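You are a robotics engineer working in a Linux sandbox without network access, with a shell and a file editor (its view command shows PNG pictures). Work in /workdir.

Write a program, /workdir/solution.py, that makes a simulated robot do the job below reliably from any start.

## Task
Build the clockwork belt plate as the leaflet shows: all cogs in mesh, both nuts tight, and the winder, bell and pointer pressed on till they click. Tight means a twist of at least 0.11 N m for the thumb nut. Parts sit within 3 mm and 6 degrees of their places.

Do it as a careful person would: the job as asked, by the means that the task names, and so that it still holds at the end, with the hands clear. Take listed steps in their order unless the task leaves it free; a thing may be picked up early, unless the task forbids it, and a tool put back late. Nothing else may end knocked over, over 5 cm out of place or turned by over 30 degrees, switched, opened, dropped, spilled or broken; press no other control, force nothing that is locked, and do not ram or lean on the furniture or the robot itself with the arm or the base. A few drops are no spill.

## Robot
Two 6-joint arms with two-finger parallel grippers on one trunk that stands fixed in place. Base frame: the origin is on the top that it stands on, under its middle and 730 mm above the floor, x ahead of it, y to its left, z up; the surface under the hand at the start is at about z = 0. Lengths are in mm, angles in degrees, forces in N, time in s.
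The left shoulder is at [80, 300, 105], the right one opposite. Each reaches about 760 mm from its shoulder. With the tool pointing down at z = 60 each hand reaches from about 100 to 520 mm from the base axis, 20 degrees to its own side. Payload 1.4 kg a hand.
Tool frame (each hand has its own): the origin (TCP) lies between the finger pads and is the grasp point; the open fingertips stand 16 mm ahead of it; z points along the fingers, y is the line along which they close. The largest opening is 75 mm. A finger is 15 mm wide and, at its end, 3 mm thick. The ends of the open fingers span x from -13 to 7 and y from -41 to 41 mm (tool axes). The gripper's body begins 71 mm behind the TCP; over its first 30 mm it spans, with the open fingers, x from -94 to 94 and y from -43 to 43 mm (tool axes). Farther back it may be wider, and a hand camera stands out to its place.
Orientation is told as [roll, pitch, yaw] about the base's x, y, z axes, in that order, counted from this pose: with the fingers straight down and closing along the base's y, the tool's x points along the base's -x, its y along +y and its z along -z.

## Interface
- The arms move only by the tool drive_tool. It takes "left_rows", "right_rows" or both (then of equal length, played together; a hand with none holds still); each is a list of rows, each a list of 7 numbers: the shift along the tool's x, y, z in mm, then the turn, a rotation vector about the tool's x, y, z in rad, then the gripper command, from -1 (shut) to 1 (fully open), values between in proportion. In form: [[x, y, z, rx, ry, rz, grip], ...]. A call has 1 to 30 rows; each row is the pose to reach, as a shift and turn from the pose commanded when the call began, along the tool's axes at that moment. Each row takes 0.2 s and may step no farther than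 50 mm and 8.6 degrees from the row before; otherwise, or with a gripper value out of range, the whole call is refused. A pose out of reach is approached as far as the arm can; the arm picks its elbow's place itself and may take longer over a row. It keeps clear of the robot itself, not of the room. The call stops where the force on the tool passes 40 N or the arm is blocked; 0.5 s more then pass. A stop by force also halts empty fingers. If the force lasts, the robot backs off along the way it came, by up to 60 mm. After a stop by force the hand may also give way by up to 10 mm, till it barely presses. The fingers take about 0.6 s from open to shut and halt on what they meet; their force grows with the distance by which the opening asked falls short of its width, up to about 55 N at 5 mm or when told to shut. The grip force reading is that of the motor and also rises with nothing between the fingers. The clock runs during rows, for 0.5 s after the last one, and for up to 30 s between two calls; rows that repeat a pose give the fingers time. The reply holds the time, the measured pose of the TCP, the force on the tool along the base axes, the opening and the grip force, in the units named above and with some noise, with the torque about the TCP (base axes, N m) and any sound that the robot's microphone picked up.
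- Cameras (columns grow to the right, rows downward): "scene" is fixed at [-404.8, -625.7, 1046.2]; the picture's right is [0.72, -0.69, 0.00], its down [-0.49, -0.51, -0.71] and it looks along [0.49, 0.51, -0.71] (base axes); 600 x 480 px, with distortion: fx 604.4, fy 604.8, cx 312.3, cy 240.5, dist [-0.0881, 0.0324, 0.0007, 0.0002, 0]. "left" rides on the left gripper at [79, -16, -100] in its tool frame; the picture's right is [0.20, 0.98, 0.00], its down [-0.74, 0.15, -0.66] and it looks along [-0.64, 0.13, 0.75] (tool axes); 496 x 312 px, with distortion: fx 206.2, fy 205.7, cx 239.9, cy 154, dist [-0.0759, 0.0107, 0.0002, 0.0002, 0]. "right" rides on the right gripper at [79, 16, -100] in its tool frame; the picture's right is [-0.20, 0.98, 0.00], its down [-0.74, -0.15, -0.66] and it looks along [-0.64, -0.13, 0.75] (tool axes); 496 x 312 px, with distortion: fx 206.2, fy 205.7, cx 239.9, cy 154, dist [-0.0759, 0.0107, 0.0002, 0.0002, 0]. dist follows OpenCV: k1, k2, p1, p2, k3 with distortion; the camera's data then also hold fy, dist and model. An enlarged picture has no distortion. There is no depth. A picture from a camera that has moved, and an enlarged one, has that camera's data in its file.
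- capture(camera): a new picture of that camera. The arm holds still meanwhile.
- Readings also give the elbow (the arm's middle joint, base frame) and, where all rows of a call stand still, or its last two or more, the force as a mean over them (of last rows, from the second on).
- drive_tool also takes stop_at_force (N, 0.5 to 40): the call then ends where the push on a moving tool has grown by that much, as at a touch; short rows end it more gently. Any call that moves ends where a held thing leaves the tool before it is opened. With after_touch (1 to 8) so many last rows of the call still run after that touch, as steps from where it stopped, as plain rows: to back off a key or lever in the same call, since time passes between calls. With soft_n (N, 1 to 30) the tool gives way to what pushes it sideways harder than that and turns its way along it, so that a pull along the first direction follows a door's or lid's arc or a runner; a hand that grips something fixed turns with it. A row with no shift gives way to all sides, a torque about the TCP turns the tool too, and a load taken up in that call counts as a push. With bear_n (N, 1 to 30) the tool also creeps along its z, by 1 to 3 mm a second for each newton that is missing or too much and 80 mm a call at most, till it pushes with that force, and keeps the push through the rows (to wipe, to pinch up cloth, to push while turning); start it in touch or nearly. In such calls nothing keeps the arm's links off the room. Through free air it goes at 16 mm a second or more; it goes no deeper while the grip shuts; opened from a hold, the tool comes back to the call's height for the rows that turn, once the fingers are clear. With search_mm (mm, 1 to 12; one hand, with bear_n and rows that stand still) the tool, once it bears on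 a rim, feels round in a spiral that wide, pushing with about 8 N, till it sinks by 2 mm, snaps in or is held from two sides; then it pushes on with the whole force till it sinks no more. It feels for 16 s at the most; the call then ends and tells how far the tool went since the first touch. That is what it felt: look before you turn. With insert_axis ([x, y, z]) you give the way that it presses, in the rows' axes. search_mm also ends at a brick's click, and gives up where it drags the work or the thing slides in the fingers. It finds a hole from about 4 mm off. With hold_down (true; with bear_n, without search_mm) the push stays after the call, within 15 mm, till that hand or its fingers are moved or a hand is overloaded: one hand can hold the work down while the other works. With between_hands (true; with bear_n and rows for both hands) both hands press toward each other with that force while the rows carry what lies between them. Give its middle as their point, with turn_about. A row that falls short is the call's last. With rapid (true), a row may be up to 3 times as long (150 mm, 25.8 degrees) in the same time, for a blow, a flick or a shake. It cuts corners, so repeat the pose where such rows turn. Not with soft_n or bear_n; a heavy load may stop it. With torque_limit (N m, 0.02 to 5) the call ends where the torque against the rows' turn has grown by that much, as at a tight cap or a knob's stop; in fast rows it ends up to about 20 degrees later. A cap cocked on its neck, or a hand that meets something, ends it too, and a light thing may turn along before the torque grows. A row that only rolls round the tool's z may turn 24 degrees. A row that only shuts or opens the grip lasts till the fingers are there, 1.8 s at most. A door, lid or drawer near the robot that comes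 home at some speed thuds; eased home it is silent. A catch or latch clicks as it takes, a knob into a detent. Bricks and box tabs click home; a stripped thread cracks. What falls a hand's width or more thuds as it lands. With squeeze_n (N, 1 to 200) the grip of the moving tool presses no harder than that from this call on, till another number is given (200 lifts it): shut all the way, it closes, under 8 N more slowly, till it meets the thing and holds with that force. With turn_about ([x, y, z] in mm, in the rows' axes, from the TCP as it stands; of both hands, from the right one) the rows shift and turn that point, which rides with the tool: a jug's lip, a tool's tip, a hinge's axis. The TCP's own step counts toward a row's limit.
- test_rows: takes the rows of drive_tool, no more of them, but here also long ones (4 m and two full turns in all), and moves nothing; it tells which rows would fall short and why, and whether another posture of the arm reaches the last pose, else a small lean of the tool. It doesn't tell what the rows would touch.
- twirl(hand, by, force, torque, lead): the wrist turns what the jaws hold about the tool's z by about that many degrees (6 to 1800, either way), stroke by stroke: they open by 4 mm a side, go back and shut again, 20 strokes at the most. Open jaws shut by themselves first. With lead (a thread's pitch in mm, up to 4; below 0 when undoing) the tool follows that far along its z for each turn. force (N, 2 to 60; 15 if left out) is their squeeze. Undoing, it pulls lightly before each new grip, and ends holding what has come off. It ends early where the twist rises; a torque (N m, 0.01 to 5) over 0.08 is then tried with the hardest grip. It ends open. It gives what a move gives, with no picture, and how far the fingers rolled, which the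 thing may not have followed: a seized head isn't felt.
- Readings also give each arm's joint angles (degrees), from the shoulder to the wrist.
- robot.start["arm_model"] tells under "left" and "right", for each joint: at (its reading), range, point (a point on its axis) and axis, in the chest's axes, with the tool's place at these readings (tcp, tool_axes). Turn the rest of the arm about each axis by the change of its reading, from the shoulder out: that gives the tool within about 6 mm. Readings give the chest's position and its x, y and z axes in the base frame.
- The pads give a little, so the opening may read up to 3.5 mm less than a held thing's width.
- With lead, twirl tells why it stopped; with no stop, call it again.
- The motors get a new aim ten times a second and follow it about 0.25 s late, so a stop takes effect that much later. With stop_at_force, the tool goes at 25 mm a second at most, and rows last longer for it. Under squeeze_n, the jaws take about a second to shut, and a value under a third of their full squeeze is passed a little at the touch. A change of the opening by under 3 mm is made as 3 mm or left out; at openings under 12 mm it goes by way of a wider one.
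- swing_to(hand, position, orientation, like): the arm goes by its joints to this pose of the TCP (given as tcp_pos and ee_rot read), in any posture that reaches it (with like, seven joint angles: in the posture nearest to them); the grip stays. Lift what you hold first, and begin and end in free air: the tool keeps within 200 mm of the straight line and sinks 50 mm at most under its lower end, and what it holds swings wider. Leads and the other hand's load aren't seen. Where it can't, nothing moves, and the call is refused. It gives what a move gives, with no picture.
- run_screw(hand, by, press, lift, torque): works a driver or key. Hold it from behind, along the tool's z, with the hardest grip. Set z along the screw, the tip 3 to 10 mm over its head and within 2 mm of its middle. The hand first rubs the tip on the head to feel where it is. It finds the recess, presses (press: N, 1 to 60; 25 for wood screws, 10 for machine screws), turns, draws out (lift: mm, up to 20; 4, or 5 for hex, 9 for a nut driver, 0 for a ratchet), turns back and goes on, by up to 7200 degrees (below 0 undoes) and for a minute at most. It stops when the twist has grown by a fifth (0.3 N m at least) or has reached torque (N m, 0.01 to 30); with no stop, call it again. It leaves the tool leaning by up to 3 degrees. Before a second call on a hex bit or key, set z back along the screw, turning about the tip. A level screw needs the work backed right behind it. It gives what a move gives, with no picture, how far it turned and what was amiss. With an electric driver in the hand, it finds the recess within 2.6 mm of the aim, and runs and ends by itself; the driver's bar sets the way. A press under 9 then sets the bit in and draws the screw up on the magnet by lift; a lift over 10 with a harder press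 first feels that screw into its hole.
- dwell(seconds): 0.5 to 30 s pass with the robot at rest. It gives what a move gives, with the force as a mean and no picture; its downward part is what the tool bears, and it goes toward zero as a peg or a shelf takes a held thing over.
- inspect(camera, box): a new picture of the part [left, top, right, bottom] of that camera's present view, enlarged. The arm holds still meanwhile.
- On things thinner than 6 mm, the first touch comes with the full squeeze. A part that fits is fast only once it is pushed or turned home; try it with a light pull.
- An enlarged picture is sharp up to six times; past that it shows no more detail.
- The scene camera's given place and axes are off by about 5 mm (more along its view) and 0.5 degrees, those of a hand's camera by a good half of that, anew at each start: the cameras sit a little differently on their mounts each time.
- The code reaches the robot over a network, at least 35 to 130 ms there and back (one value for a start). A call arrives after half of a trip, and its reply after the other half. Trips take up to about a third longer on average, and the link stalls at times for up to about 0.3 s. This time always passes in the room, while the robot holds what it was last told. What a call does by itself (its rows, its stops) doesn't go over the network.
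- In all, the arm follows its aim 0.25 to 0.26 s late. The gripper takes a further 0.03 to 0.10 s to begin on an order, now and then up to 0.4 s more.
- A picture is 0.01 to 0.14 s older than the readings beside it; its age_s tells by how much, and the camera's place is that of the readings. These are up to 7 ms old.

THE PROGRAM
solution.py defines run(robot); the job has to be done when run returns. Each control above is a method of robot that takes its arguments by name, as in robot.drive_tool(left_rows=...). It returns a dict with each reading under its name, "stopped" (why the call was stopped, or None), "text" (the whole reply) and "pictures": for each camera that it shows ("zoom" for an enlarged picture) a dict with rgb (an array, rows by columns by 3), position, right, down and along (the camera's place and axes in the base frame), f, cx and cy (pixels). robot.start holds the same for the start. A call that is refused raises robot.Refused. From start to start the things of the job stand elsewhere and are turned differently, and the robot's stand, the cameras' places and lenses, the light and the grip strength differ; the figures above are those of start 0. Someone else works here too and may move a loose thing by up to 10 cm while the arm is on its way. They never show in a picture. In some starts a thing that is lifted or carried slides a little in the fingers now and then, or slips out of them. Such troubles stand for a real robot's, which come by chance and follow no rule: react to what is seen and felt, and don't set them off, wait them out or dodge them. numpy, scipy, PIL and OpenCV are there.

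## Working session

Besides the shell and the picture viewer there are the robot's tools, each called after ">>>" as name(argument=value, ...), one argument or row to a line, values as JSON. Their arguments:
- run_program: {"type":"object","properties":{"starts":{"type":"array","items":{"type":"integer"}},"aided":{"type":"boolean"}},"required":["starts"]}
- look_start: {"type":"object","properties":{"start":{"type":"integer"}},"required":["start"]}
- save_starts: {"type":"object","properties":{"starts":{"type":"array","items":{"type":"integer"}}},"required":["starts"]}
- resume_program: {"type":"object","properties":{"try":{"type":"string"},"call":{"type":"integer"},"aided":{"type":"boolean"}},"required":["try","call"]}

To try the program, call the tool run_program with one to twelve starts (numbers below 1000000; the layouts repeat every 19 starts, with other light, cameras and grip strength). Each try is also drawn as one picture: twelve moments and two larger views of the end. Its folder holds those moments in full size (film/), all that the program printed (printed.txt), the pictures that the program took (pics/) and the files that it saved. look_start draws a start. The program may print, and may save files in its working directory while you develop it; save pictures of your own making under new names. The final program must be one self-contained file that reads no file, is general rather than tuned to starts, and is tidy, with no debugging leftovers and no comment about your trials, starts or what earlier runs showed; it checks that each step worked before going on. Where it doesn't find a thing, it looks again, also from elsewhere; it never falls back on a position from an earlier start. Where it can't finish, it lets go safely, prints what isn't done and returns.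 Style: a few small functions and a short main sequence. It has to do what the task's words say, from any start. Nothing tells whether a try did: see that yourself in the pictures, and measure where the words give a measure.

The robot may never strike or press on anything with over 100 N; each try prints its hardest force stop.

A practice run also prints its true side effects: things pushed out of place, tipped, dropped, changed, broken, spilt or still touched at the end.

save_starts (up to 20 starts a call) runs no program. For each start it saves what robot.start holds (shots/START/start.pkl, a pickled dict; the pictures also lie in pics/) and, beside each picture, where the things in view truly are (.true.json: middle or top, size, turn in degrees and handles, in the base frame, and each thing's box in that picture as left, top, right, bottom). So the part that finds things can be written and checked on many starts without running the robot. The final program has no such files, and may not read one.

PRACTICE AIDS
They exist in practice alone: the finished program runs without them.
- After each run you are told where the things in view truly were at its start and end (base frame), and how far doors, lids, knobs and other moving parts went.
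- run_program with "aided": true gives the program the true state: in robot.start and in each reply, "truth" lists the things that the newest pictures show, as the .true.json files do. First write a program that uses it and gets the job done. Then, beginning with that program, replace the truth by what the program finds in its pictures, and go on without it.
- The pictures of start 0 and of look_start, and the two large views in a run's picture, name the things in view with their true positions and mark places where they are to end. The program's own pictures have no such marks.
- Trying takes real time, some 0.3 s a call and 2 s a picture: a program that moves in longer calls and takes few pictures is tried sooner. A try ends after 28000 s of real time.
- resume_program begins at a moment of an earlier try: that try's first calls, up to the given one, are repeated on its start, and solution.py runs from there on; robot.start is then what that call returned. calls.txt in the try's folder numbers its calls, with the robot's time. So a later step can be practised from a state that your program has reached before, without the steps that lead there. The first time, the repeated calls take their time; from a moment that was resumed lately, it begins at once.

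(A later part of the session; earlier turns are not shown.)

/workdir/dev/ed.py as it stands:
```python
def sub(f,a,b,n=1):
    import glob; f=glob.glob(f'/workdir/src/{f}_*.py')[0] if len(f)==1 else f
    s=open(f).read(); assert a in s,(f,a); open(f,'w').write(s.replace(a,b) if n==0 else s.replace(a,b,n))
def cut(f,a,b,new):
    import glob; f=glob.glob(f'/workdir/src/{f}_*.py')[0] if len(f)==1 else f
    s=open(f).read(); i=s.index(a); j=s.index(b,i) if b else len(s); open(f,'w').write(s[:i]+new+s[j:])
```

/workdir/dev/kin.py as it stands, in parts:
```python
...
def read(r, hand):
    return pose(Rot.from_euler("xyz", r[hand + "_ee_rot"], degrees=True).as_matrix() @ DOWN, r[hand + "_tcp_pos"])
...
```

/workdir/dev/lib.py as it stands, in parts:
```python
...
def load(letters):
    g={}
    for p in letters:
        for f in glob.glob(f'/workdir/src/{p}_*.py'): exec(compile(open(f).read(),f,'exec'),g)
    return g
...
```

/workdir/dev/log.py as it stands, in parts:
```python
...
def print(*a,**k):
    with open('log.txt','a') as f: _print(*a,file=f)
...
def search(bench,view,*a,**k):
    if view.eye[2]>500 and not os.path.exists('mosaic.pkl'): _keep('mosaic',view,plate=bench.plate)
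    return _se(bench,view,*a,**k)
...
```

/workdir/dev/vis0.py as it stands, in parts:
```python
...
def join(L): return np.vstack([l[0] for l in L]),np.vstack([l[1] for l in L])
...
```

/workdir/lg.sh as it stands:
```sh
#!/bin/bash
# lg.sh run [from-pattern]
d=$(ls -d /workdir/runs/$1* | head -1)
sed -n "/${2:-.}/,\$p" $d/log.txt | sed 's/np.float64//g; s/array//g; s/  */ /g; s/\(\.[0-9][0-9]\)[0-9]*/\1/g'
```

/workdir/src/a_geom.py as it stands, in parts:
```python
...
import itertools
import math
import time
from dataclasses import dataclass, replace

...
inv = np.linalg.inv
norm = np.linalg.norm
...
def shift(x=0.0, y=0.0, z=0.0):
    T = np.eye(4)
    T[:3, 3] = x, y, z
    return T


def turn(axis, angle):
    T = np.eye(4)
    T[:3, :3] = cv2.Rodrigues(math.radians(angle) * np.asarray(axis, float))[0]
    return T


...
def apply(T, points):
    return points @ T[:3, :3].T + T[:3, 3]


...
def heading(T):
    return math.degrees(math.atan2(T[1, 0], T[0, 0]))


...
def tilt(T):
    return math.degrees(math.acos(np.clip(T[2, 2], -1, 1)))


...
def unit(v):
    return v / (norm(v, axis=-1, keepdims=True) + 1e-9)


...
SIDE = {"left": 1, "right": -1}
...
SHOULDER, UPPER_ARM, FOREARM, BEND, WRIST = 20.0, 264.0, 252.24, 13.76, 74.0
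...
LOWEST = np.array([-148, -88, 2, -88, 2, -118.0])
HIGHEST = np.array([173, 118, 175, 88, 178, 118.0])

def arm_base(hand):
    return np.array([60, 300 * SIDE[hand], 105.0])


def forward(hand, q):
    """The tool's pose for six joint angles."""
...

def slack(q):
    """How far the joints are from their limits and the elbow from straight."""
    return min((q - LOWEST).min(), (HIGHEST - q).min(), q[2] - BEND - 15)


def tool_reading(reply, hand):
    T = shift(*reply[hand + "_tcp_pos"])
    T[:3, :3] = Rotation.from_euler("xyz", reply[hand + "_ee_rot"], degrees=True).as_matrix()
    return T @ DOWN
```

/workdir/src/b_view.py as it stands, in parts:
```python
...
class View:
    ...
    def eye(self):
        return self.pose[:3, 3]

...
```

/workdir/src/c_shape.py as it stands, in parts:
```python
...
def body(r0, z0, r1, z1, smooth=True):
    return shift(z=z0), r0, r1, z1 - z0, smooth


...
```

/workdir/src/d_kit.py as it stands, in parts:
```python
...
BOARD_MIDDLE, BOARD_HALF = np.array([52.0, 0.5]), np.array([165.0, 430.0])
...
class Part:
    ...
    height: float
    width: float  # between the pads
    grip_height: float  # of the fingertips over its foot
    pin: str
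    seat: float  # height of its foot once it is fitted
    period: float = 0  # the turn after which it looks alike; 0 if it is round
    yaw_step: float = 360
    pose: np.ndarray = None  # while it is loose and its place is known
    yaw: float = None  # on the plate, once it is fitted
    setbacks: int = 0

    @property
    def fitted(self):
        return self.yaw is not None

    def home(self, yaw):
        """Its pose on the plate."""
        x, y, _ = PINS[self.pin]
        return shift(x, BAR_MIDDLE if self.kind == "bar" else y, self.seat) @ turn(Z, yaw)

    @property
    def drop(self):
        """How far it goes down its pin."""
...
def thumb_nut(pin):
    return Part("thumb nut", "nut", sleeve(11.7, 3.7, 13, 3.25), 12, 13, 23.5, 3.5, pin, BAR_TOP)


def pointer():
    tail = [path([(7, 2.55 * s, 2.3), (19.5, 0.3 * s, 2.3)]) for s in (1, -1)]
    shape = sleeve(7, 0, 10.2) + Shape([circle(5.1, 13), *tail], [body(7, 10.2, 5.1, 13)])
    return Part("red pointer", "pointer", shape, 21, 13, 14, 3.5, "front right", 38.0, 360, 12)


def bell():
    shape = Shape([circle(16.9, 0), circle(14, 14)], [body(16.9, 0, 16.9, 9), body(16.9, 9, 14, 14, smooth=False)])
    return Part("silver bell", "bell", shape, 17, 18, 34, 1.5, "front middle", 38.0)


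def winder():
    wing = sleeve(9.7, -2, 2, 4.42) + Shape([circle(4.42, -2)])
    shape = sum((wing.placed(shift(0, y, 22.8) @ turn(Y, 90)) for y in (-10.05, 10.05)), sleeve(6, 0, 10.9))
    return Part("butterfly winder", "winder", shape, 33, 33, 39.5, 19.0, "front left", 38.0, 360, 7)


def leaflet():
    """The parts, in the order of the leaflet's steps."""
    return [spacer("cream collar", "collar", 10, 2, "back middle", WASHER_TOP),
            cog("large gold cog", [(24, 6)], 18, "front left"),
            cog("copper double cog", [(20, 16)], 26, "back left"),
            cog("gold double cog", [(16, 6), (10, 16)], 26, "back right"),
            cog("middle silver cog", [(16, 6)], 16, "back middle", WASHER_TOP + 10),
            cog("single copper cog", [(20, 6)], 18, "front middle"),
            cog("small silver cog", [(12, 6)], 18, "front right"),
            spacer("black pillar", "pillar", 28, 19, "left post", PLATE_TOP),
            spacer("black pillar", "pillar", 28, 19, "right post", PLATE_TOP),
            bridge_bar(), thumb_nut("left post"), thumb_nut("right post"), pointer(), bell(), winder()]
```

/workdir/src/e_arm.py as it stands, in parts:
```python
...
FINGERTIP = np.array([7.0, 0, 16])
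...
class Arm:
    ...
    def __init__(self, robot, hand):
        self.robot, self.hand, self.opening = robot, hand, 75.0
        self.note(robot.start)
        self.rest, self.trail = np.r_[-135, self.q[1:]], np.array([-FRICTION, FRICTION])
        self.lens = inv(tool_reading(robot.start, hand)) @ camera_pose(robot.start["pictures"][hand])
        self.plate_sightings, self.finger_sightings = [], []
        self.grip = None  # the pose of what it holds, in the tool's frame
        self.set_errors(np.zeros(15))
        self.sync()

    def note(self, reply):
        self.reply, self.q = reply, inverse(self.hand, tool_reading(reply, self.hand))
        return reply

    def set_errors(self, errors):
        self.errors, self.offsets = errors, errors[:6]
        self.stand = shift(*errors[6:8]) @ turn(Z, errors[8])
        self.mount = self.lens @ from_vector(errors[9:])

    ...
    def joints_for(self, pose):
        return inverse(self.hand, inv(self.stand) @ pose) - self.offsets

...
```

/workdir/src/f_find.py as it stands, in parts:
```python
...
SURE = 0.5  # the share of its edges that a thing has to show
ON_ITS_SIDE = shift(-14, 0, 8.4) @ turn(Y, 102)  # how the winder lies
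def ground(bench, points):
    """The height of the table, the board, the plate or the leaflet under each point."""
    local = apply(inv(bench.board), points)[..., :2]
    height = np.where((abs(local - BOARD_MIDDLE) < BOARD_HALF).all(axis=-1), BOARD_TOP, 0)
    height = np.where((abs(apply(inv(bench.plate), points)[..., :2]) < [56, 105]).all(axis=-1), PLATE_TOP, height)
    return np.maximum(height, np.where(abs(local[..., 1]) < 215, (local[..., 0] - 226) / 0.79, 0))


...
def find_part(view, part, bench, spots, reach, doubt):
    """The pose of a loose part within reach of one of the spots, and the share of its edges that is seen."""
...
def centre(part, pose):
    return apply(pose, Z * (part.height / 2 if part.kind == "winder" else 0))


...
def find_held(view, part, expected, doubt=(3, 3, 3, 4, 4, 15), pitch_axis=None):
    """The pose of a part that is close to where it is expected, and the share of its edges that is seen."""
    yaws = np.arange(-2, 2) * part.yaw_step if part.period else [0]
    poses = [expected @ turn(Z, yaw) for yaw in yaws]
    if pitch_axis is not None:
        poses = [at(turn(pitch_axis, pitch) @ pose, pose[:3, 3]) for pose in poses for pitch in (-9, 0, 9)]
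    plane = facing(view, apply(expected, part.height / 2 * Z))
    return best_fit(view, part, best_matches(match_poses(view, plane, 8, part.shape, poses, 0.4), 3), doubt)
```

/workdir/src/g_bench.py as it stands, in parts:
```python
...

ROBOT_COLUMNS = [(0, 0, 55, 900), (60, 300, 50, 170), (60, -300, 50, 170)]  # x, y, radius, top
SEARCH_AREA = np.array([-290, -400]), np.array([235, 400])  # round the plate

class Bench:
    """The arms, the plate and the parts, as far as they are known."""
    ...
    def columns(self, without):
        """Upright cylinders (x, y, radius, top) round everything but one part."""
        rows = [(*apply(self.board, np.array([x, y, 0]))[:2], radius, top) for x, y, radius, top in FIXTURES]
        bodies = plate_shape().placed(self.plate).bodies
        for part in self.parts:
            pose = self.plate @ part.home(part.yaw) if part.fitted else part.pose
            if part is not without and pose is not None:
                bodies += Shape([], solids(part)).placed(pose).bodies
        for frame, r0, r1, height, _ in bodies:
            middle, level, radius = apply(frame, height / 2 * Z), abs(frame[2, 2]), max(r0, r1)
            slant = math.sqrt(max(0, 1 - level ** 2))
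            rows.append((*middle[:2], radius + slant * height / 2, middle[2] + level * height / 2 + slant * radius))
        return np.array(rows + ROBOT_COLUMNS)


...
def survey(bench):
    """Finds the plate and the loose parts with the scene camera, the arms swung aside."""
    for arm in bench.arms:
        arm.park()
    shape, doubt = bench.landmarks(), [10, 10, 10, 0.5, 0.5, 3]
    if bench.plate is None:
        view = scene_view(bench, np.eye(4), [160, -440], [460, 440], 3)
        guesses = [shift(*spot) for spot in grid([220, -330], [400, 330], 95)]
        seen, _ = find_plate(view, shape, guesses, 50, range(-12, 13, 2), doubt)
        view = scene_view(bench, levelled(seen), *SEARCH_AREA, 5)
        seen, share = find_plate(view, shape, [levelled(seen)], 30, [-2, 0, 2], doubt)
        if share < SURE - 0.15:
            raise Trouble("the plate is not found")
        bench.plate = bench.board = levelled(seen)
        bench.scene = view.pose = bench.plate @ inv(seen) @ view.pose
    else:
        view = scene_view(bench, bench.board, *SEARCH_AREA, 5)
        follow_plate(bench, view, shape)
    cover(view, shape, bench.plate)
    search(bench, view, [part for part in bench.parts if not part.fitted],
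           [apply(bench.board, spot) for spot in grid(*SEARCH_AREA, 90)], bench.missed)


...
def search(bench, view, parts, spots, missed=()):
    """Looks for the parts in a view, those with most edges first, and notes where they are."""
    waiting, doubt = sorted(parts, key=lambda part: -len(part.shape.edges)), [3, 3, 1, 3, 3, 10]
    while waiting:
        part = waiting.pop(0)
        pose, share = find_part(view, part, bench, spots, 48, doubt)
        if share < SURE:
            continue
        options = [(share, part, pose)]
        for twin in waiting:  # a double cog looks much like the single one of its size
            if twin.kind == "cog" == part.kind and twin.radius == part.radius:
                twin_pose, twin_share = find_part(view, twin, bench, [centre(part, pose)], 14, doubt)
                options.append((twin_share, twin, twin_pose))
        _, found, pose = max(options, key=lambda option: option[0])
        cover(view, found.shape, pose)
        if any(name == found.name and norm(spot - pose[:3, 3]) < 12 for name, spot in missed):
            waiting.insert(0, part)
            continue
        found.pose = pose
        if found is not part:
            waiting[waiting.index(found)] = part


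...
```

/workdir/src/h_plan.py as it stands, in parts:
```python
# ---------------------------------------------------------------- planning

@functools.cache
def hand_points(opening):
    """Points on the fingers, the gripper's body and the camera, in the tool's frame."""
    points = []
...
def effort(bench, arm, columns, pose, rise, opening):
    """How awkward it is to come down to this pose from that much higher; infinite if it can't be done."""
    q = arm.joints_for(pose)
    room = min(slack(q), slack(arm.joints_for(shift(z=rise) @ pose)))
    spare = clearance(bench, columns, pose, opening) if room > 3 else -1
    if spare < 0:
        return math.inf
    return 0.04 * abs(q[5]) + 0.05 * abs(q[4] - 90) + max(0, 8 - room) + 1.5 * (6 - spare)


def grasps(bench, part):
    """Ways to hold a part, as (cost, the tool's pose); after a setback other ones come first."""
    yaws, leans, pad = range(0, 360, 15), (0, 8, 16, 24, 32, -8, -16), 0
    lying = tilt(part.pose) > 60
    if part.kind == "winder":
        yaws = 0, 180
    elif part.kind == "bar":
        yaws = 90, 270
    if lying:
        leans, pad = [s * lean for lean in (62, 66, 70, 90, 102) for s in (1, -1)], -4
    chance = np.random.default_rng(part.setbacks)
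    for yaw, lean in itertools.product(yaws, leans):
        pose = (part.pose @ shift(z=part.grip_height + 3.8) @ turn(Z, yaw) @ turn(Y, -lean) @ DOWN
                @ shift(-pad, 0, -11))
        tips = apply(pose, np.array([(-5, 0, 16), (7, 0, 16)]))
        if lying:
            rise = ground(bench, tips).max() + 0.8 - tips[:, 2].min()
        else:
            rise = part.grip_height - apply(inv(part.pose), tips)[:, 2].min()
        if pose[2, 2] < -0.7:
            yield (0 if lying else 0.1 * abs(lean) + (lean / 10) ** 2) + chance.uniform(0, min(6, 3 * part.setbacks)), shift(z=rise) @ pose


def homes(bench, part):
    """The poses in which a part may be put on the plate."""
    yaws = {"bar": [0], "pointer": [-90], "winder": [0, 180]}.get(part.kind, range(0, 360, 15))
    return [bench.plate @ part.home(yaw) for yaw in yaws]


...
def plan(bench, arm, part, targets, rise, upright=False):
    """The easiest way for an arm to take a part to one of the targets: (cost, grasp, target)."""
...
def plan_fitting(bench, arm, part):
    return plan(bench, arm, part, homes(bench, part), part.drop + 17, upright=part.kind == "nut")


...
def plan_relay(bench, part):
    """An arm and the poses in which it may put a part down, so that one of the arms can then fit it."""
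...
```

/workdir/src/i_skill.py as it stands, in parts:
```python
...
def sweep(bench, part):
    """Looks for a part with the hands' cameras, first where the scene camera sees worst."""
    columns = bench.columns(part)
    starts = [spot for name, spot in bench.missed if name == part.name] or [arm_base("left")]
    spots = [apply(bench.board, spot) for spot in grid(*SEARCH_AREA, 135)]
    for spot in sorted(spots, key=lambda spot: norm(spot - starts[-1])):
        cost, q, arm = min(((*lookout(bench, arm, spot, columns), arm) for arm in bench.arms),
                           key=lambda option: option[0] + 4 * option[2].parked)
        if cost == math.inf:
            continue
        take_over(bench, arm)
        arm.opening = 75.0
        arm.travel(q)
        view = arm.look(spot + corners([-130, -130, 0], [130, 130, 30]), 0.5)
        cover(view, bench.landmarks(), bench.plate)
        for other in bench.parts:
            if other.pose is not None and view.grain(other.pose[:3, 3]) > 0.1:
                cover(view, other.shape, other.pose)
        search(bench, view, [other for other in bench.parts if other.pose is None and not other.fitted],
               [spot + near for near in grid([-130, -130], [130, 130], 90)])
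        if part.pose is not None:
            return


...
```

```bash
cd /workdir && cat dev/t_plan.py dev/t_find.py dev/x3.py; ls shots shots/9 shots/9/pics; cat shots/9/pics/*scene.true.json | head -60; ./lg.sh 021_start9 | tail -60
```

```text
from lib import *
class FakeArm(Arm):
    def __init__(s,hand): s.hand=hand; s.lens=np.eye(4); s.set_errors(np.zeros(15)); s.goal=np.zeros(6)
def layout(n):
    th={}
    for c in('scene','left','right'):
        for t in json.load(open(f'../shots/{n}/pics/000_{c}.true.json'))['things']: th[(t['name'],tuple(t['centre']))]=t
    th=list(th.values()); b=Bench.__new__(Bench); b.parts=leaflet(); b.arms=[FakeArm(h) for h in SIDE]
    c=[t for t in th if 'plate' in t['name']][0]['centre']; b.plate=shift(c[0]+1.1,c[1]-.5)
    for p in b.parts:
        t=next((t for t in th if t['name']==p.name),None)
        if t is None: continue
        th.remove(t); c=t['centre']; z=t['foot_top_z'][0]
        if t['tilt']>5 and p.kind!='winder': z=9
        p.pose=shift(c[0],c[1],z)@turn(Z,t['yaw']+(90 if p.kind in('bar','winder') else 0))
        if p.kind=='winder': p.pose=p.pose@ON_ITS_SIDE
    return b
if __name__=='__main__':
  for n in map(int,sys.argv[1:]):
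    b=layout(n); out=[]; t0=time.time()
    for p in b.parts:
        if p.pose is not None:
            c=[plan_fitting(b,a,p) for a in b.arms]; k=int(np.argmin([x[0] for x in c])); s='%s %s%.0f'%(p.kind[:3],'LR'[k],c[k][0])
            if c[k][0]>25:
                try: a,tg=plan_relay(b,p); s+=' relay %s%.0f'%(a.hand[0],plan(b,a,p,tg,22)[0]); p.pose=tg[0]; s+='+%.0f'%min(plan_fitting(b,a,p)[0] for a in b.arms)
                except Exception as e: s+=' FAIL '+str(p.pose[:2,3])
            out.append(s)
        p.pose=b.plate@home(p,list(home_yaws(p))[0]); p.fitted=True
    print(n,'%.0fs'%(time.time()-t0),', '.join(out))
from lib import *
import lib
for run in sys.argv[1:]:
    d=pickle.load(open(f'../runs/{run}/log.pkl','rb')); v=View(cv2.imread(f'../runs/{run}/mosaic.png')[:,:,::-1].copy(),d['pose'],d['focal'],d['centre'])
    t=time.time(); sh=plate_shape()
    plate,share=find_plate(v,sh,[shift(*s) for s in grid([220,-330],[400,330],95)],50,range(-8,9,2),[10,10,.1,.3,.3,3])
    print(run,to_vector(plate),'%.2f %.1fs'%(share,time.time()-t)); cover(v,sh,plate)
    spots=[apply(plate,s) for s in grid([-290,-390],[235,390],90)]; ims=[]
    for p in sorted(leaflet(),key=lambda p:-len(p.shape.edges)):
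        t=time.time(); T,share=find_part(v,p,plate,spots,48,[3,3,.5,3,3,10])
        if T is None: print(p.name,'none'); continue
        tr=[x for x in d['truth'] if x['name']==p.name]
        c=apply(T,np.array([0,0,p.height/2]))
        e=min([c-x['centre'] for x in tr],key=norm) if tr else None
        print('%-18s %.2f'%(p.name,share),T[:3,3],'tilt %.0f'%tilt(T),e,'%.1fs'%(time.time()-t))
        ims.append(label(overlay(v,[(p.shape,T)],200),'%.2f'%share))
        if share>SURE: cover(v,p.shape,T)
    sheet(ims,8)
def run(robot):
    bench=Bench(Counted(robot))
    for i in 12,13,14:
        save_state(bench,i)
        try: install(bench,bench.parts[i])
        except Trouble as e:
            print(e); free_hands(bench,bench.parts[i])
    save_state(bench,15)
    for arm in bench.arms: arm.park()
TRIES=2
shots:
0
1
10
11
12
13
14
15
16
17
18
2
3
4
5
6
7
8
9

shots/9:
pics
start.pkl

shots/9/pics:
000_left.json
000_left.png
000_left.true.json
000_right.json
000_right.png
000_right.true.json
000_scene.json
000_scene.png
000_scene.true.json
{"time_s": 0.0, "things": [{"name": "belt plate", "centre": [317.0, 150.0, 36.0], "size": [208.0, 110.0, 54.0], "yaw": -90.0, "tilt": 0, "foot_top_z": [9.0, 63.0], "box": [288, 168, 391, 282]}, {"name": "large gold cog", "centre": [345.0, -25.0, 18.0], "size": [65.0, 65.0, 18.0], "yaw": 36.0, "tilt": 0, "foot_top_z": [9.0, 27.0], "box": [380, 283, 422, 320]}, {"name": "copper double cog", "centre": [233.0, -39.0, 22.0], "size": [54.0, 54.0, 26.0], "yaw": 47.0, "tilt": 0, "foot_top_z": [9.0, 35.0], "box": [325, 315, 361, 348]}, {"name": "middle silver cog", "centre": [256.0, 341.0, 17.0], "size": [44.0, 44.0, 16.0], "yaw": -35.0, "tilt": 0, "foot_top_z": [9.0, 25.0], "box": [251, 155, 275, 174]}, {"name": "gold double cog", "centre":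 [345.0, 315.0, 22.0], "size": [44.0, 44.0, 26.0], "yaw": 92.0, "tilt": 0, "foot_top_z": [9.0, 35.0], "box": [300, 148, 324, 169]}, {"name": "single copper cog", "centre": [292.0, 454.0, 18.0], "size": [54.0, 54.0, 18.0], "yaw": 45.0, "tilt": 0, "foot_top_z": [9.0, 27.0], "box": [245, 111, 272, 132]}, {"name": "small silver cog", "centre": [375.0, -157.0, 18.0], "size": [34.0, 34.0, 18.0], "yaw": 167.0, "tilt": 0, "foot_top_z": [9.0, 27.0]}, {"name": "cream collar", "centre": [424.0, 297.0, 14.0], "size": [13.0, 14.0, 10.0], "yaw": -90.0, "tilt": 0, "foot_top_z": [9.0, 19.0], "box": [349, 148, 357, 157]}, {"name": "bridge bar", "centre": [455.0, 150.0, 22.0], "size": [176.0, 18.0, 5.0], "yaw": -90.0, "tilt": 0, "foot_top_z": [19.0, 24.0], "box": [378, 163, 436, 237]}, {"name": "black pillar", "centre": [512.0, 399.0, 23.0], "size": [13.0, 14.0, 28.0], "yaw": 172.0, "tilt": 0, "foot_top_z": [9.0, 37.0], "box": [365, 96, 373, 105]}, {"name": "black pillar", "centre": [434.0, 40.0, 23.0], "size": [13.0, 14.0, 28.0], "yaw": 2.0, "tilt": 0, "foot_top_z": [9.0, 37.0], "box": [424, 240, 434, 255]}, {"name": "thumb nut", "centre": [502.0, 274.0, 16.0], "size": [23.0, 24.0, 13.0], "yaw": 45.0, "tilt": 0, "foot_top_z": [9.0, 22.0], "box": [388, 140, 401, 153]}, {"name": "thumb nut", "centre": [237.0, -155.0, 16.0], "size": [23.0, 24.0, 13.0], "yaw": -1.0, "tilt": 0, "foot_top_z": [9.0, 22.0], "box": [372, 389, 390, 406]}, {"name": "butterfly winder", "centre": [474.0, -101.0, 14.0], "size": [39.0, 12.0, 33.0], "yaw": -143.0, "tilt": 102, "foot_top_z": [5.0, 24.0], "box": [482, 296, 506, 318]}, {"name": "silver bell", "centre": [365.0, 474.0, 18.0], "size": [34.0, 34.0, 18.0], "yaw": 1.0, "tilt": 0, "foot_top_z": [9.0, 27.0], "box": [280, 96, 296, 111]}, {"name": "red pointer", "centre":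 [495.0, 72.0, 16.0], "size": [28.0, 14.0, 13.0], "yaw": 103.0, "tilt": 0, "foot_top_z": [9.0, 22.0], "box": [442, 221, 456, 232]}]} v011_loose_silver_bell 0.79 (([357.18, 476.46, 10.09]), 1.0)
 loose [356.95 476.37 10.14] 1.14
 v012_held_silver_bell 0.88 [ 0.97 0.6 -0.13 0.52 0.71 1.64]
 v013_held_silver_bell 0.76 [ 0.01 0.01 -0.01 0.01 0.01 -0.07]
 v014_plate 0.81 [313.88 153.1 0.76 -0.15 0.13 0.19] 840
 aim [[-0.43 -0.15 2.83]]
 depth 6.06 [-0.03 -0.23]
 press 4 1.27 [ 0.03 -0.39] [0.4, -0.9, 6.1]
 press 8 0.37 [-0.11 -0.41] [-0.3, 0.7, 8.3]
 press 12 -0.12 [-0.11 -0.51] [0.5, -0.2, 11.9]
 press 16 -0.59 [-0.41 -0.96] [-1.5, 1.8, 15.8]
 ! 113 drive_tool None ['heard: snap']
 press 20 -2.24 [-0.33 -0.31] [-0.1, 0.5, 18.9]
 press 25 -2.55 [ 0.02 -0.35] [-1.2, 0.7, 23.0]
 press 30 -3.68 [-1.1 -0.18] [-1.4, 0.2, 28.0]
 v015_plate 0.68 [317.04 150.89 0.78 -0.5 -0.46 0.21] 826
 v016_held_silver_bell 0.80 [-0.49 0.4 0.94 -0.23 0.15 -0.37]
 check 0.80 0.05 [0.] 0.27 -75.14
 press 4 -0.76 [ 0.22 -0.1 ] [1.6, -0.2, 8.9]
 press 8 -1.04 [-0.02 -0.21] [0.9, 0.2, 11.1]
 press 12 -1.54 [-0.12 -0.39] [0.3, 1.0, 14.2]
 press 16 -1.73 [-0.12 -0.49] [2.5, -0.1, 19.9]
 press 20 -2.53 [-0.31 -0.58] [1.8, 0.7, 22.2]
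 press 25 -3.40 [-0.57 -0.68] [-0.9, 1.4, 26.0]
 press 30 -6.04 [-1.75 0.8 ] [0.4, -0.9, 29.7]
 v017_plate 0.68 [317.35 151.77 1.23 -0.33 -0.43 0.17] 862
 v018_held_silver_bell 0.76 [-0.41 0.36 0.87 -0.08 0.13 0. ]
 check 0.76 0.11 [0.01] 0.15 -75.14
 press 4 -0.58 [ 0.01 -0.58] [1.4, -0.9, 8.5]
 press 8 -1.18 [ 0.11 -0.68] [0.7, -0.9, 13.1]
 press 12 -1.78 [ 0.01 -0.87] [-0.5, 0.5, 15.2]
 press 16 -2.17 [ 0.01 -0.96] [0.7, 0.6, 19.3]
 press 20 -2.54 [-0.2 -1.03] [1.5, 1.1, 22.8]
 press 25 -3.64 [-0.16 -0.86] [-0.5, 0.3, 25.6]
 press 30 -7.22 [-2.33 0.01] [-0.1, 0.7, 30.6]
 v019_plate 0.69 [317.61 152.27 0.91 -0.39 -0.41 0.32] 857
 v020_held_silver_bell 0.78 [-0.36 0.32 0.83 -0.1 0.19 0.04]
 check 0.77 0.16 [0.] 0.21 -75.00
Setback: the silver bell does not go home.
silver bell [299.26 -71.54 9. ] left 2.12
 v021_loose_silver_bell 0.27 (([305.08, -95.09, 9.52]), 1.8)
Setback: the silver bell is not where it was.
the silver bell could not be fitted
== step 14 butterfly winder: call 168, 610 s, sim 240
butterfly winder [ 482.11 -108.8 17.34] right 23.14
 v022_plate 0.05 [276.27 196.76 -0.64 2.82 -2.82 2.86] 339
 v023_plate 0.01 [335.89 202.81 -2.4 1.65 -3.18 -11.5 ] 339
 v024_plate 0.01 [339.02 174.4 1.83 0.01 0.26 -5.04] 608
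 v025_plate 0.01 [264.68 198.8 -0.59 2.79 1.59 8.43] 532
 v026_plate -0.00 [325.91 191.74 4.6 0.19 -0.26 -8.84] 275
Setback: the right camera does not find the plate.
butterfly winder [ 482.11 -108.8 17.34] right 20.41
 v027_plate 0.01 [278.7 189.59 5.5 0.1 1.38 2.58] 365
 v028_plate 0.02 [326.59 201.43 -8.95 0.97 6.55 -10.75] 349
 v029_plate 0.01 [338.11 173.05 4.38 -1.16 -0.82 -5.67] 597
 v030_plate 0.02 [302.69 204.43 7.63 1.39 -1.26 -10.34] 702
 v031_plate -0.00 [332.62 201.06 0.81 0.21 -0.48 -7.65] 277
Setback: the right camera does not find the plate.
the butterfly winder could not be fitted
== step 15 : call 206, 757 s, sim 304
```

```bash
cd /workdir && ./lg.sh 021_start9 | head -64; sed -n 1,75p runs/021_start9/calls.txt | cut -c1-150 | tail -32; cat runs/021_start9/printed.txt | tail
```

```text
Fri Dec 25 10:06:09 2026
== step 12 red pointer: call 2, 2 s, sim 2
 v001_plate 0.73 [315.71 154.27 9.92 0.28 -0. 0.48] 1029
 v002_plate 0.80 [315.35 153.59 10.68 0.24 0.02 0.44] 1028
 scene gold double cog 0.77 (([339.85, 318.78, 8.99]), 0.2)
 scene large gold cog 0.94 (([342.32, -21.25, 9.68]), 0.1)
 scene butterfly winder 0.79 (([ 482.08, -108.8 , 17.37]), 102.3)
 scene copper double cog 0.95 (([230.58, -35.88, 9.21]), 0.2)
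 scene single copper cog 0.83 (([285.81, 457.33, 9.16]), 0.3)
 scene middle silver cog 0.84 (([250.71, 344.24, 8.84]), 0.2)
 scene bridge bar 0.97 (([451.25, 154.83, 19.05]), 0.4)
 scene small silver cog 0.86 (([ 373.58, -152.87, 8.84]), 0.9)
 scene silver bell 0.68 (([358.49, 477.53, 9.33]), 0.7)
 scene thumb nut 0.90 (([ 235.69, -151.62, 8.73]), 0.2)
 scene thumb nut 0.87 (([497.5 , 279.44, 8.89]), 0.2)
 scene red pointer 0.79 (([494.19, 70.56, 9.1 ]), 0.6)
 scene cream collar 0.96 (([419.23, 301.84, 8.96]), 0.6)
 scene black pillar 0.92 (([506.53, 404.56, 8.81]), 0.4)
 scene black pillar 0.92 (([431.27, 44.88, 8.8 ]), 0.2)
red pointer [494.19 70.56 9.1 ] left 12.49
 v003_plate 0.82 [324.62 134.28 4.92 -3.03 -2.6 0.68] 852
 v004_plate 0.76 [317.03 153.06 -0.74 -0.46 -0.13 0.16] 857
 v005_plate 0.85 [315.94 153.52 0.23 0.01 -0.04 0.89] 940
 v006_plate 0.76 [315.65 153.69 1.32 -0.28 0.08 0.6 ] 956
 v007_plate 0.80 [315.09 153.71 -0.61 0.05 -0.09 0.63] 864
 errors left [-0.12 -0.2 0.97 3.22 1.41 -0.51 11.75 0.99 -0.18 -0.56 -3.85 -2.66 -0.16 0.03 -0. ] [([ 0.03, 0. , -0.11]), ([-0.14, 0.07, 0.16]), ([ 0.03, 0.03, -0.08])]
 v008_loose_red_pointer 0.76 (([495.16, 64.68, 12.15]), 0.8)
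 loose [495.11 64.73 12.11] 3.11
 v009_held_red_pointer 0.75 [ 0.31 2.47 -2.39 0.47 0.19 -2.98]
 ! 63 drive_tool stopped in row 4 (left hand): the held thing left the tool; the commanded pose is now the measured one ['stopped in row 4 (left hand): the held thing left the tool; the commanded pose is now the measured one']
Setback: the left arm stopped: stopped in row 4 (left hand): the held thing left the tool; the commanded pose is now the measured one.
 v010_plate 0.79 [315.4 153.61 -0.05 -0. 0. 0.43] 1028
 scene gold double cog 0.78 (([339.94, 318.91, 8.79]), 0.2)
 scene large gold cog 0.94 (([342.38, -21.22, 9.59]), 0.1)
 scene butterfly winder 0.78 (([ 482.11, -108.8 , 17.34]), 102.1)
 scene copper double cog 0.94 (([230.55, -35.86, 9.21]), 0.3)
 scene single copper cog 0.83 (([285.78, 457.28, 9.22]), 0.2)
 scene middle silver cog 0.84 (([250.75, 344.23, 8.79]), 0.3)
 scene bridge bar 0.97 (([451.23, 154.81, 19.08]), 0.4)
 scene small silver cog 0.86 (([ 373.55, -152.89, 8.84]), 1.1)
 scene silver bell 0.72 (([358.58, 477.6 , 9.33]), 0.4)
 scene thumb nut 0.91 (([ 235.7 , -151.59, 8.62]), 0.2)
 scene thumb nut 0.84 (([497.55, 279.52, 8.82]), 0.1)
 scene red pointer 0.00 None
 scene cream collar 0.96 (([419.3 , 301.97, 8.77]), 0.5)
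 scene black pillar 0.92 (([506.6 , 404.54, 8.77]), 0.3)
 scene black pillar 0.91 (([431.29, 44.9 , 8.74]), 0.1)
Setback: the left arm stopped: out of reach.
the red pointer could not be fitted
== step 13 silver bell: call 91, 337 s, sim 145
silver bell [358.58 477.6 9.33] left 0.38
 v011_loose_silver_bell 0.79 (([357.18, 476.46, 10.09]), 1.0)
 loose [356.95 476.37 10.14] 1.14
 v012_held_silver_bell 0.88 [ 0.97 0.6 -0.13 0.52 0.71 1.64]
 v013_held_silver_bell 0.76 [ 0.01 0.01 -0.01 0.01 0.01 -0.07]
 v014_plate 0.81 [313.88 153.1 0.76 -0.15 0.13 0.19] 840
 aim [[-0.43 -0.15 2.83]]
 depth 6.06 [-0.03 -0.23]
 press 4 1.27 [ 0.03 -0.39] [0.4, -0.9, 6.1]
 press 8 0.37 [-0.11 -0.41] [-0.3, 0.7, 8.3]
 press 12 -0.12 [-0.11 -0.51] [0.5, -0.2, 11.9]
 press 16 -0.59 [-0.41 -0.96] [-1.5, 1.8, 15.8]
 ! 113 drive_tool None ['heard: snap']
 press 20 -2.24 [-0.33 -0.31] [-0.1, 0.5, 18.9]
44 63.7 s inspect
45 66.8 s drive_tool
46 67.0 s inspect
47 67.1 s inspect
48 69.8 s drive_tool
49 70.1 s inspect
50 70.1 s inspect
51 70.2 s inspect
52 70.2 s inspect
53 76.3 s drive_tool
54 76.6 s inspect
55 76.9 s inspect
56 79.5 s drive_tool
57 82.2 s drive_tool
58 85.0 s drive_tool
59 86.1 s drive_tool
60 87.5 s drive_tool
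61 87.7 s inspect
62 94.4 s drive_tool
63 95.8 s drive_tool
64 96.6 s swing_to
65 97.6 s drive_tool
66 99.2 s drive_tool
67 105.7 s drive_tool
68 107.7 s drive_tool
69 107.7 s inspect
70 107.8 s inspect
71 107.8 s inspect
72 107.9 s inspect
73 108.0 s inspect
74 108.0 s inspect
75 108.1 s inspect
```

```bash
cd /workdir && cp -r src src_old1 && cat > /tmp/e1.py <<'E'
exec(open('/workdir/dev/ed.py').read())
cut('a','def slack(q):','def tool_reading','''def body_gap(q):
    """How far the left hand, or the right one alike, stays from the pole, the arms' bases and its upper arm."""
    centres = apply(forward("left", q), HAND_BALLS[:, :3])[:, None]
    shoulder = shift(*arm_base("left")) @ turn(Z, -q[0]) @ shift(SHOULDER) @ turn(Y, q[1])
    rods = np.vstack([TRUNK_RODS, np.r_[shoulder[:3, 3], UPPER_ARM * shoulder[:3, 2], 42]])
    offsets, along = centres - rods[:, :3], rods[:, 3:6]
    share = ((offsets * along).sum(axis=2) / (along ** 2).sum(axis=1)).clip(0, 1)
    return (norm(offsets - share[..., None] * along, axis=2) - rods[:, 6] - HAND_BALLS[:, 3:]).min()


def slack(q):
    """How far the joints are from their limits, the elbow from straight and the hand from the robot's body."""
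    return min((q - LOWEST).min(), (HIGHEST - q).min(), q[2] - BEND - 15, 3 + body_gap(q) / 3)


''')
sub('a','''

def arm_base(hand):''','''HAND_BALLS = np.array([(0, 0, -5, 48), (-44, 0, -70, 70), (-44, 0, -166, 58), (79, -16, -100, 22.0)])  # middle, radius
TRUNK_RODS = np.array([(0, 0, 0, 0, 0, 900, 28), (0, 0, 0, 0, 0, 10, 44),  # start, run, radius
                       (60, 300, 0, 0, 0, 80, 78), (60, -300, 0, 0, 0, 250, 78.0)])


def arm_base(hand):''')
sub('g','''ROBOT_COLUMNS = [(0, 0, 55, 900), (60, 300, 50, 170), (60, -300, 50, 170)]  # x, y, radius, top
''','')
sub('g','np.array(rows + ROBOT_COLUMNS)','np.array(rows)')
E
python3 /tmp/e1.py && cat > dev/selfc.py <<'E'
exec(open('/workdir/dev/lib.py').read())
D=[x for s in (0,7) for x in pickle.load(open(f'/workdir/runs/022_start{s}/reach.pkl','rb'))]
D=[(T,q,t) for T,q,t in D if 'joint' not in t]
bad=np.array(['body' in t for T,q,t in D]); t=time.time(); g=np.array([body_gap(q) for T,q,t in D]); print((time.time()-t)/len(D))
for m in (-10,-5,0,5,10,15,20): print(m,(bad&(g>m)).sum(),(~bad&(g<m)).sum())
for i in np.argsort(-g*bad)[:10]: print(g[i].round(),D[i][0][:3,3],D[i][1],D[i][2][28:130])
E
python3 dev/selfc.py
```

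```text
9.107429709210492e-05
-10 46 39
-5 28 54
0 16 80
5 9 99
10 6 139
15 5 169
20 2 193
26.0 [ 41.69 127.57  22.  ] [109.51 -14.49 141.19  53.3   90.   -66.45] row 2 (row 2: the arm would meet the robot's body; short by 42.0 mm and 24.0 degrees; another posture 
23.0 [ 68.78 136.22  22.  ] [ 71.97 -18.58 143.96  54.62  90.    74.29] row 2 (row 2: the arm would meet the robot's body; short by 8.0 mm and 1.0 degrees; no clear posture r
20.0 [ 51.54 147.97  22.  ] [ 94.29 -27.84 148.04  50.76 103.25  55.21] row 2 (row 2: the arm would meet the robot's body; short by 14.0 mm and 1.0 degrees; no clear posture 
19.0 [103.41 162.04  60.  ] [ 89.   -13.82 133.51  66.63  94.9  -37.63] row 2 (row 2: the arm would meet the robot's body; short by 6.0 mm and 3.0 degrees; no clear posture r
19.0 [ 45.49 143.91  22.  ] [110.57 -19.61 144.61  55.    90.   -69.71] row 2 (row 2: the arm would meet the robot's body; short by 28.0 mm and 17.0 degrees; no clear posture
12.0 [195.41 172.61  22.  ] [ 71.42 -20.9  149.99  49.39 105.93 -95.51] row 2 (row 2: the arm would meet the robot's body; short by 9.0 mm and 10.0 degrees; no clear posture 
6.0 [ 48.78 135.99  22.  ] [ 91.    -9.33 137.24  52.09  90.    10.97] row 2 (row 2: the arm would meet the robot's body; short by 13.0 mm and 3.0 degrees; no clear posture 
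5.0 [ 83.26 -46.74  22.  ] [88.43 45.18 70.05 80.59 92.46 -8.62] row 2 (row 2: the arm would meet the robot's body; short by 5.0 mm and 1.0 degrees; no clear posture r
5.0 [ 72.77 165.25  60.  ] [ 93.34 -20.93 136.42  64.51  90.   -27.92] row 2 (row 2: the arm would meet the robot's body; short by 7.0 mm and 3.0 degrees; no clear posture r
3.0 [157.41 183.17  22.  ] [ 66.87 -23.88 147.11  56.76  90.   -83.16] row 2 (row 2: the arm would meet the robot's body; short by 6.0 mm and 4.0 degrees; no clear posture r
```

```bash
cd /workdir && cat > /tmp/e2.py <<'E'
exec(open('/workdir/dev/ed.py').read())
sub('d','''    yaw: float = None  # on the plate, once it is fitted
    setbacks: int = 0

    @property
    def fitted(self):
        return self.yaw is not None
''','''    yaw: float = None  # on the plate, once it is on its pin
    fast: bool = False  # it was felt or heard to go home
    fitted: bool = False  # and was seen there, too
    setbacks: int = 0

    @property
    def on_pin(self):
        return self.yaw is not None
''')
sub('d','thumb_nut("right post"), pointer(), bell(), winder()]','thumb_nut("right post"), winder(), bell(), pointer()]')
sub('e','''        self.robot, self.hand, self.opening = robot, hand, 75.0
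''','''        self.robot, self.hand, self.opening, self.clicks = robot, hand, 75.0, 0
''')
sub('e','''tool_reading(reply, self.hand))
        return reply
''','''tool_reading(reply, self.hand))
        self.clicks += bool(re.search("heard:.*(snap|click)", reply.get("text", "")))
''')
sub('a','import math\n','import math\nimport re\n')
sub('f','yaws = np.arange(-2, 2) * part.yaw_step if part.period else [0]','yaws = np.arange(-2, 2) * part.yaw_step if part.kind in ("cog", "bar") else [0]')
sub('g','pose = self.plate @ part.home(part.yaw) if part.fitted else part.pose','pose = self.plate @ part.home(part.yaw) if part.on_pin else part.pose')
sub('g','[part for part in bench.parts if not part.fitted]','[part for part in bench.parts if not part.on_pin]')
sub('g','''        pose, share = find_part(view, part, bench, spots, 48, doubt)
        if share < SURE:
            continue
''','''        pose, share = (None, 0) if part.pose is None else find_part(view, part, bench, [centre(part, part.pose)], 12, doubt)
        if share < SURE + 0.1:
            pose, share = find_part(view, part, bench, spots, 48, doubt)
        if share < SURE:
            continue
''')
sub('i','other.pose is None and not other.fitted','other.pose is None and not other.on_pin')
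sub('h','''    return 0.04 * abs(q[5]) + 0.05 * abs(q[4] - 90) + max(0, 8 - room) + 1.5 * (6 - spare)''',
'''    grazing = max(0, math.degrees(math.acos(-pose[2, :3] @ SIGHT)) - 34)  # a flat view tells depth badly
    return 0.04 * abs(q[5]) + 0.05 * abs(q[4] - 90) + max(0, 8 - room) + 1.5 * (6 - spare) + (grazing / 14) ** 2''')
sub('h','''# ---------------------------------------------------------------- planning
''','''# ---------------------------------------------------------------- planning

SIGHT = unit(FINGERTIP - [79, 0, -100])  # from the hand's camera to the fingertips

''')
sub('h','''        yaws = 90, 270
''','''        yaws = 90, 270
    elif part.kind == "pointer":  # its tail has to show between the fingers
        yaws = [yaw + side for yaw in range(-30, 31, 15) for side in (0, 180)]
''')
sub('h','(62, 66, 70, 90, 102)','(57, 60, 63, 66, 70, 90, 102)')
sub('h','''            yield (0 if lying else 0.1 * abs(lean) + (lean / 10) ** 2) + chance.uniform(0, min(6, 3 * part.setbacks)), shift(z=rise) @ pose''',
'''            yield 0.1 * abs(lean) * (not lying) + chance.uniform(0, min(6, 3 * part.setbacks)), shift(z=rise) @ pose''')
sub('h','''def homes(bench, part):
    """The poses in which a part may be put on the plate."""
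    yaws = {"bar": [0], "pointer": [-90], "winder": [0, 180]}.get(part.kind, range(0, 360, 15))
''','''def homes(bench, part):
    """The poses in which a part may be put on the plate; the winder is turned its way once it is on its pin."""
    yaws = {"bar": [0], "pointer": [-90]}.get(part.kind, range(0, 360, 15))
''')
E
python3 /tmp/e2.py && cat > dev/t_plan.py <<'E'
exec(open('/workdir/dev/lib.py').read())
class FakeArm(Arm):
    def __init__(s,hand): s.hand=hand; s.lens=np.eye(4); s.set_errors(np.zeros(15)); s.goal=s.rest=np.zeros(6)
def layout(n):
    th={}
    for c in('scene','left','right'):
        for t in json.load(open(f'/workdir/shots/{n}/pics/000_{c}.true.json'))['things']: th[(t['name'],tuple(t['centre']))]=t
    th=list(th.values()); b=Bench.__new__(Bench); b.parts=leaflet(); b.arms=[FakeArm(h) for h in SIDE]; b.missed=[]
    c=[t for t in th if 'plate' in t['name']][0]['centre']; b.board=b.plate=shift(c[0]+1.1,c[1]-.5)
    for p in b.parts:
        t=next((t for t in th if t['name']==p.name),None)
        if t is None: continue
        th.remove(t); c=t['centre']; z=t['foot_top_z'][0]
        if t['tilt']>5 and p.kind!='winder': z=9
        if p.kind=='winder': z=float(min(9,ground(b,np.array(c))))
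        p.pose=shift(c[0],c[1],z)@turn(Z,t['yaw']+(90 if p.kind in('bar','winder') else 0))
        if p.kind=='winder': p.pose=p.pose@ON_ITS_SIDE
    return b
def lean(T): return '%+.0f'%math.copysign(180-tilt(T),-T[2,0])
if __name__=='__main__':
  kinds=[a for a in sys.argv[1:] if not a.isdigit()]
  for n in [int(a) for a in sys.argv[1:] if a.isdigit()] or range(19):
    b=layout(n); out=[]; t0=time.time()
    for p in b.parts:
        if p.pose is not None and (not kinds or p.kind in kinds):
            c=[plan_fitting(b,a,p) for a in b.arms]; k=int(np.argmin([x[0] for x in c])); s='%s %s%.0f'%(p.kind[:3],'LR'[k],c[k][0])
            if c[k][0]>=29:
                try:
                    a,tg=plan_relay(b,p); r=plan(b,a,p,tg,22); s+=' relay %s%.0f'%(a.hand[0],r[0]); p.pose=r[2]
                    c=[plan_fitting(b,a,p) for a in b.arms]; k=int(np.argmin([x[0] for x in c])); s+='+%s%.0f'%('LR'[k],c[k][0])
                except Trouble as e: s+=' FAIL '
            if kinds and c[k][1] is not None:
                g,h=c[k][1:]; G=h@inv(p.pose)@g; s+=' pick %s mount %s yaw %.0f q %s'%(lean(g),lean(G),heading(h),b.arms[k].joints_for(G).round())
            out.append(s)
        p.pose=None; p.yaw=heading(inv(b.plate)@homes(b,p)[0]); p.fitted=True
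    print(n,'%.0fs'%(time.time()-t0),', '.join(out),flush=True)
E
python3 dev/t_plan.py winder
```

```text
0 0s 
1 0s win R14 pick +42 mount -60 yaw -15 q [ 81.  53.  69.  69. 149. -77.]
2 0s win L13 pick +42 mount -60 yaw -75 q [-42.  25. 123.  71.  40.  44.]
3 55s win Linf FAIL 
4 0s win L18 pick +42 mount -60 yaw 30 q [ 73.  25. 118.  58. 147. -65.]
5 51s win Linf relay r2+L18 pick +42 mount -60 yaw -75 q [-22.   7. 143.  42.  31.  76.]
6 50s win Linf relay r4+R14 pick +42 mount -60 yaw -15 q [ 79.  32. 107.  48. 150. -82.]
7 60s win Linf relay r3+L17 pick +42 mount -60 yaw -75 q [-41.  12. 141.  64.  39.  45.]
8 2s win Linf relay r0+R15 pick +42 mount -60 yaw -15 q [ 81.  53.  69.  69. 149. -77.]
9 56s win Linf relay r4+L18 pick +42 mount -60 yaw -75 q [-22.   7. 143.  42.  31.  76.]
10 52s win Linf FAIL 
11 44s win Linf relay r2+L18 pick +42 mount -60 yaw 30 q [ 73.  25. 118.  58. 147. -65.]
12 0s win R18 pick +42 mount -60 yaw -15 q [ 81.  53.  69.  69. 149. -77.]
13 52s win Linf FAIL 
14 50s win Linf FAIL 
15 0s win R19 pick +42 mount -60 yaw -15 q [ 79.  32. 107.  48. 150. -82.]
16 17s win Linf relay r1+L18 pick +42 mount -60 yaw 30 q [ 73.  25. 118.  58. 147. -65.]
17 46s win Linf FAIL 
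18 0s win R20 pick +39 mount -63 yaw 0 q [  82.   47.   83.   36.  152. -106.]
```

```bash
cd /workdir && cat > /tmp/q.py <<'E'
exec(open('/workdir/dev/t_plan.py').read().split("if __name__")[0])
for n in range(19):
    b=layout(n)
    for p in b.parts[:12]: p.pose=None; p.yaw=0; p.fitted=True
    p=b.parts[12]
    if p.pose is None: continue
    t=[t for c in('scene','left','right') for t in json.load(open(f'/workdir/shots/{n}/pics/000_{c}.true.json'))['things'] if 'winder' in t['name']][0]
    col=b.columns(p); out=[]
    for a in b.arms:
        for c,g in grasps(b,p):
            e=effort(b,a,col,g,22,p.width+14)
            if e<99: out.append('%s%s:%.0f'%(a.hand[0],lean(g),e))
    print(n,t['centre'],t['yaw'],t['tilt'],t['foot_top_z'],apply(inv(b.board),np.array(t['centre']))[:2]-BOARD_MIDDLE,out)
E
python3 /tmp/q.py
```

```text
1 [481.0, -152.0, 14.0] 108.0 102 [5.0, 24.0] [ 110.9 -202. ] ['r+45:9', 'r+42:8', 'r+39:7', 'r+36:6', 'r+32:5', 'r+12:1', 'r+0:0']
2 [358.0, -73.0, 14.0] 32.0 102 [5.0, 24.0] [ -12.1 -323. ] ['l+45:10', 'l+42:9', 'l+39:7', 'l+36:6', 'l+32:5', 'l+12:1', 'r-36:4', 'r-32:4', 'r-12:3', 'r+0:3', 'r+39:16', 'r+36:13', 'r+32:10', 'r+12:5', 'r+0:4']
3 [487.0, -132.0, 14.0] -115.0 102 [5.0, 24.0] [ 116.9 -282. ] []
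4 [466.0, -70.0, 14.0] -15.0 102 [5.0, 24.0] [  95.9 -120. ] ['l+45:14', 'l+42:13', 'l+39:12']
5 [252.0, -163.0, 14.0] 147.0 102 [5.0, 24.0] [-118.1 -313. ] ['r+45:16', 'r+42:14', 'r+39:13', 'r+36:11', 'r+32:9', 'r+12:2', 'r+0:1']
6 [457.0, -209.0, 14.0] -156.0 102 [5.0, 24.0] [  86.9 -159. ] ['r-12:9', 'r+0:3', 'r+32:14', 'r+12:5', 'r+0:4']
7 [413.0, -92.0, 14.0] 180.0 102 [5.0, 24.0] [  92.9 -292. ] ['r-36:6', 'r-32:6', 'r-12:5', 'r+0:9', 'r+45:14', 'r+42:13', 'r+39:11', 'r+36:10', 'r+32:9', 'r+12:3', 'r+0:2']
8 [262.0, -210.0, 14.0] 117.0 102 [5.0, 24.0] [-108.1 -260. ] ['r+12:2', 'r+0:0']
9 [474.0, -101.0, 14.0] -143.0 102 [5.0, 24.0] [ 103.9 -251. ] ['r+0:3', 'r+12:6', 'r+0:4']
10 [501.0, 196.0, 14.0] 158.0 102 [5.0, 24.0] [130.9  46. ] []
11 [485.0, -218.0, 14.0] -49.0 102 [5.0, 24.0] [ 114.9 -268. ] ['r+0:1']
12 [424.0, -69.0, 14.0] 165.0 102 [5.0, 24.0] [  53.9 -119. ] ['r+45:16', 'r+42:11', 'r+39:10', 'r+36:9', 'r+32:8', 'r+12:3', 'r+0:2']
13 [504.0, -314.0, 14.0] -118.0 102 [5.0, 24.0] [ 133.9 -164. ] []
14 [537.0, -150.0, 10.0] -103.0 73 [-1.0, 22.0] [ 166.9 -250. ] []
15 [468.0, -317.0, 14.0] 152.0 102 [5.0, 24.0] [  97.9 -267. ] ['r-36:6', 'r-32:5', 'r-12:5', 'r+0:4', 'r+45:15', 'r+42:13', 'r+39:12', 'r+36:10', 'r+32:9', 'r+12:4', 'r+0:2']
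16 [276.0, -299.0, 14.0] -95.0 102 [5.0, 24.0] [ -94.1 -349. ] ['r-32:5', 'r-12:0', 'r+0:0']
17 [506.0, 82.0, 14.0] -99.0 102 [5.0, 24.0] [135.9  32. ] []
18 [388.0, -84.0, 14.0] -150.0 102 [5.0, 24.0] [  17.9 -184. ] ['r-12:4', 'r+0:3', 'r+45:16', 'r+42:14', 'r+39:13', 'r+36:12', 'r+32:10', 'r+12:5', 'r+0:3']
```

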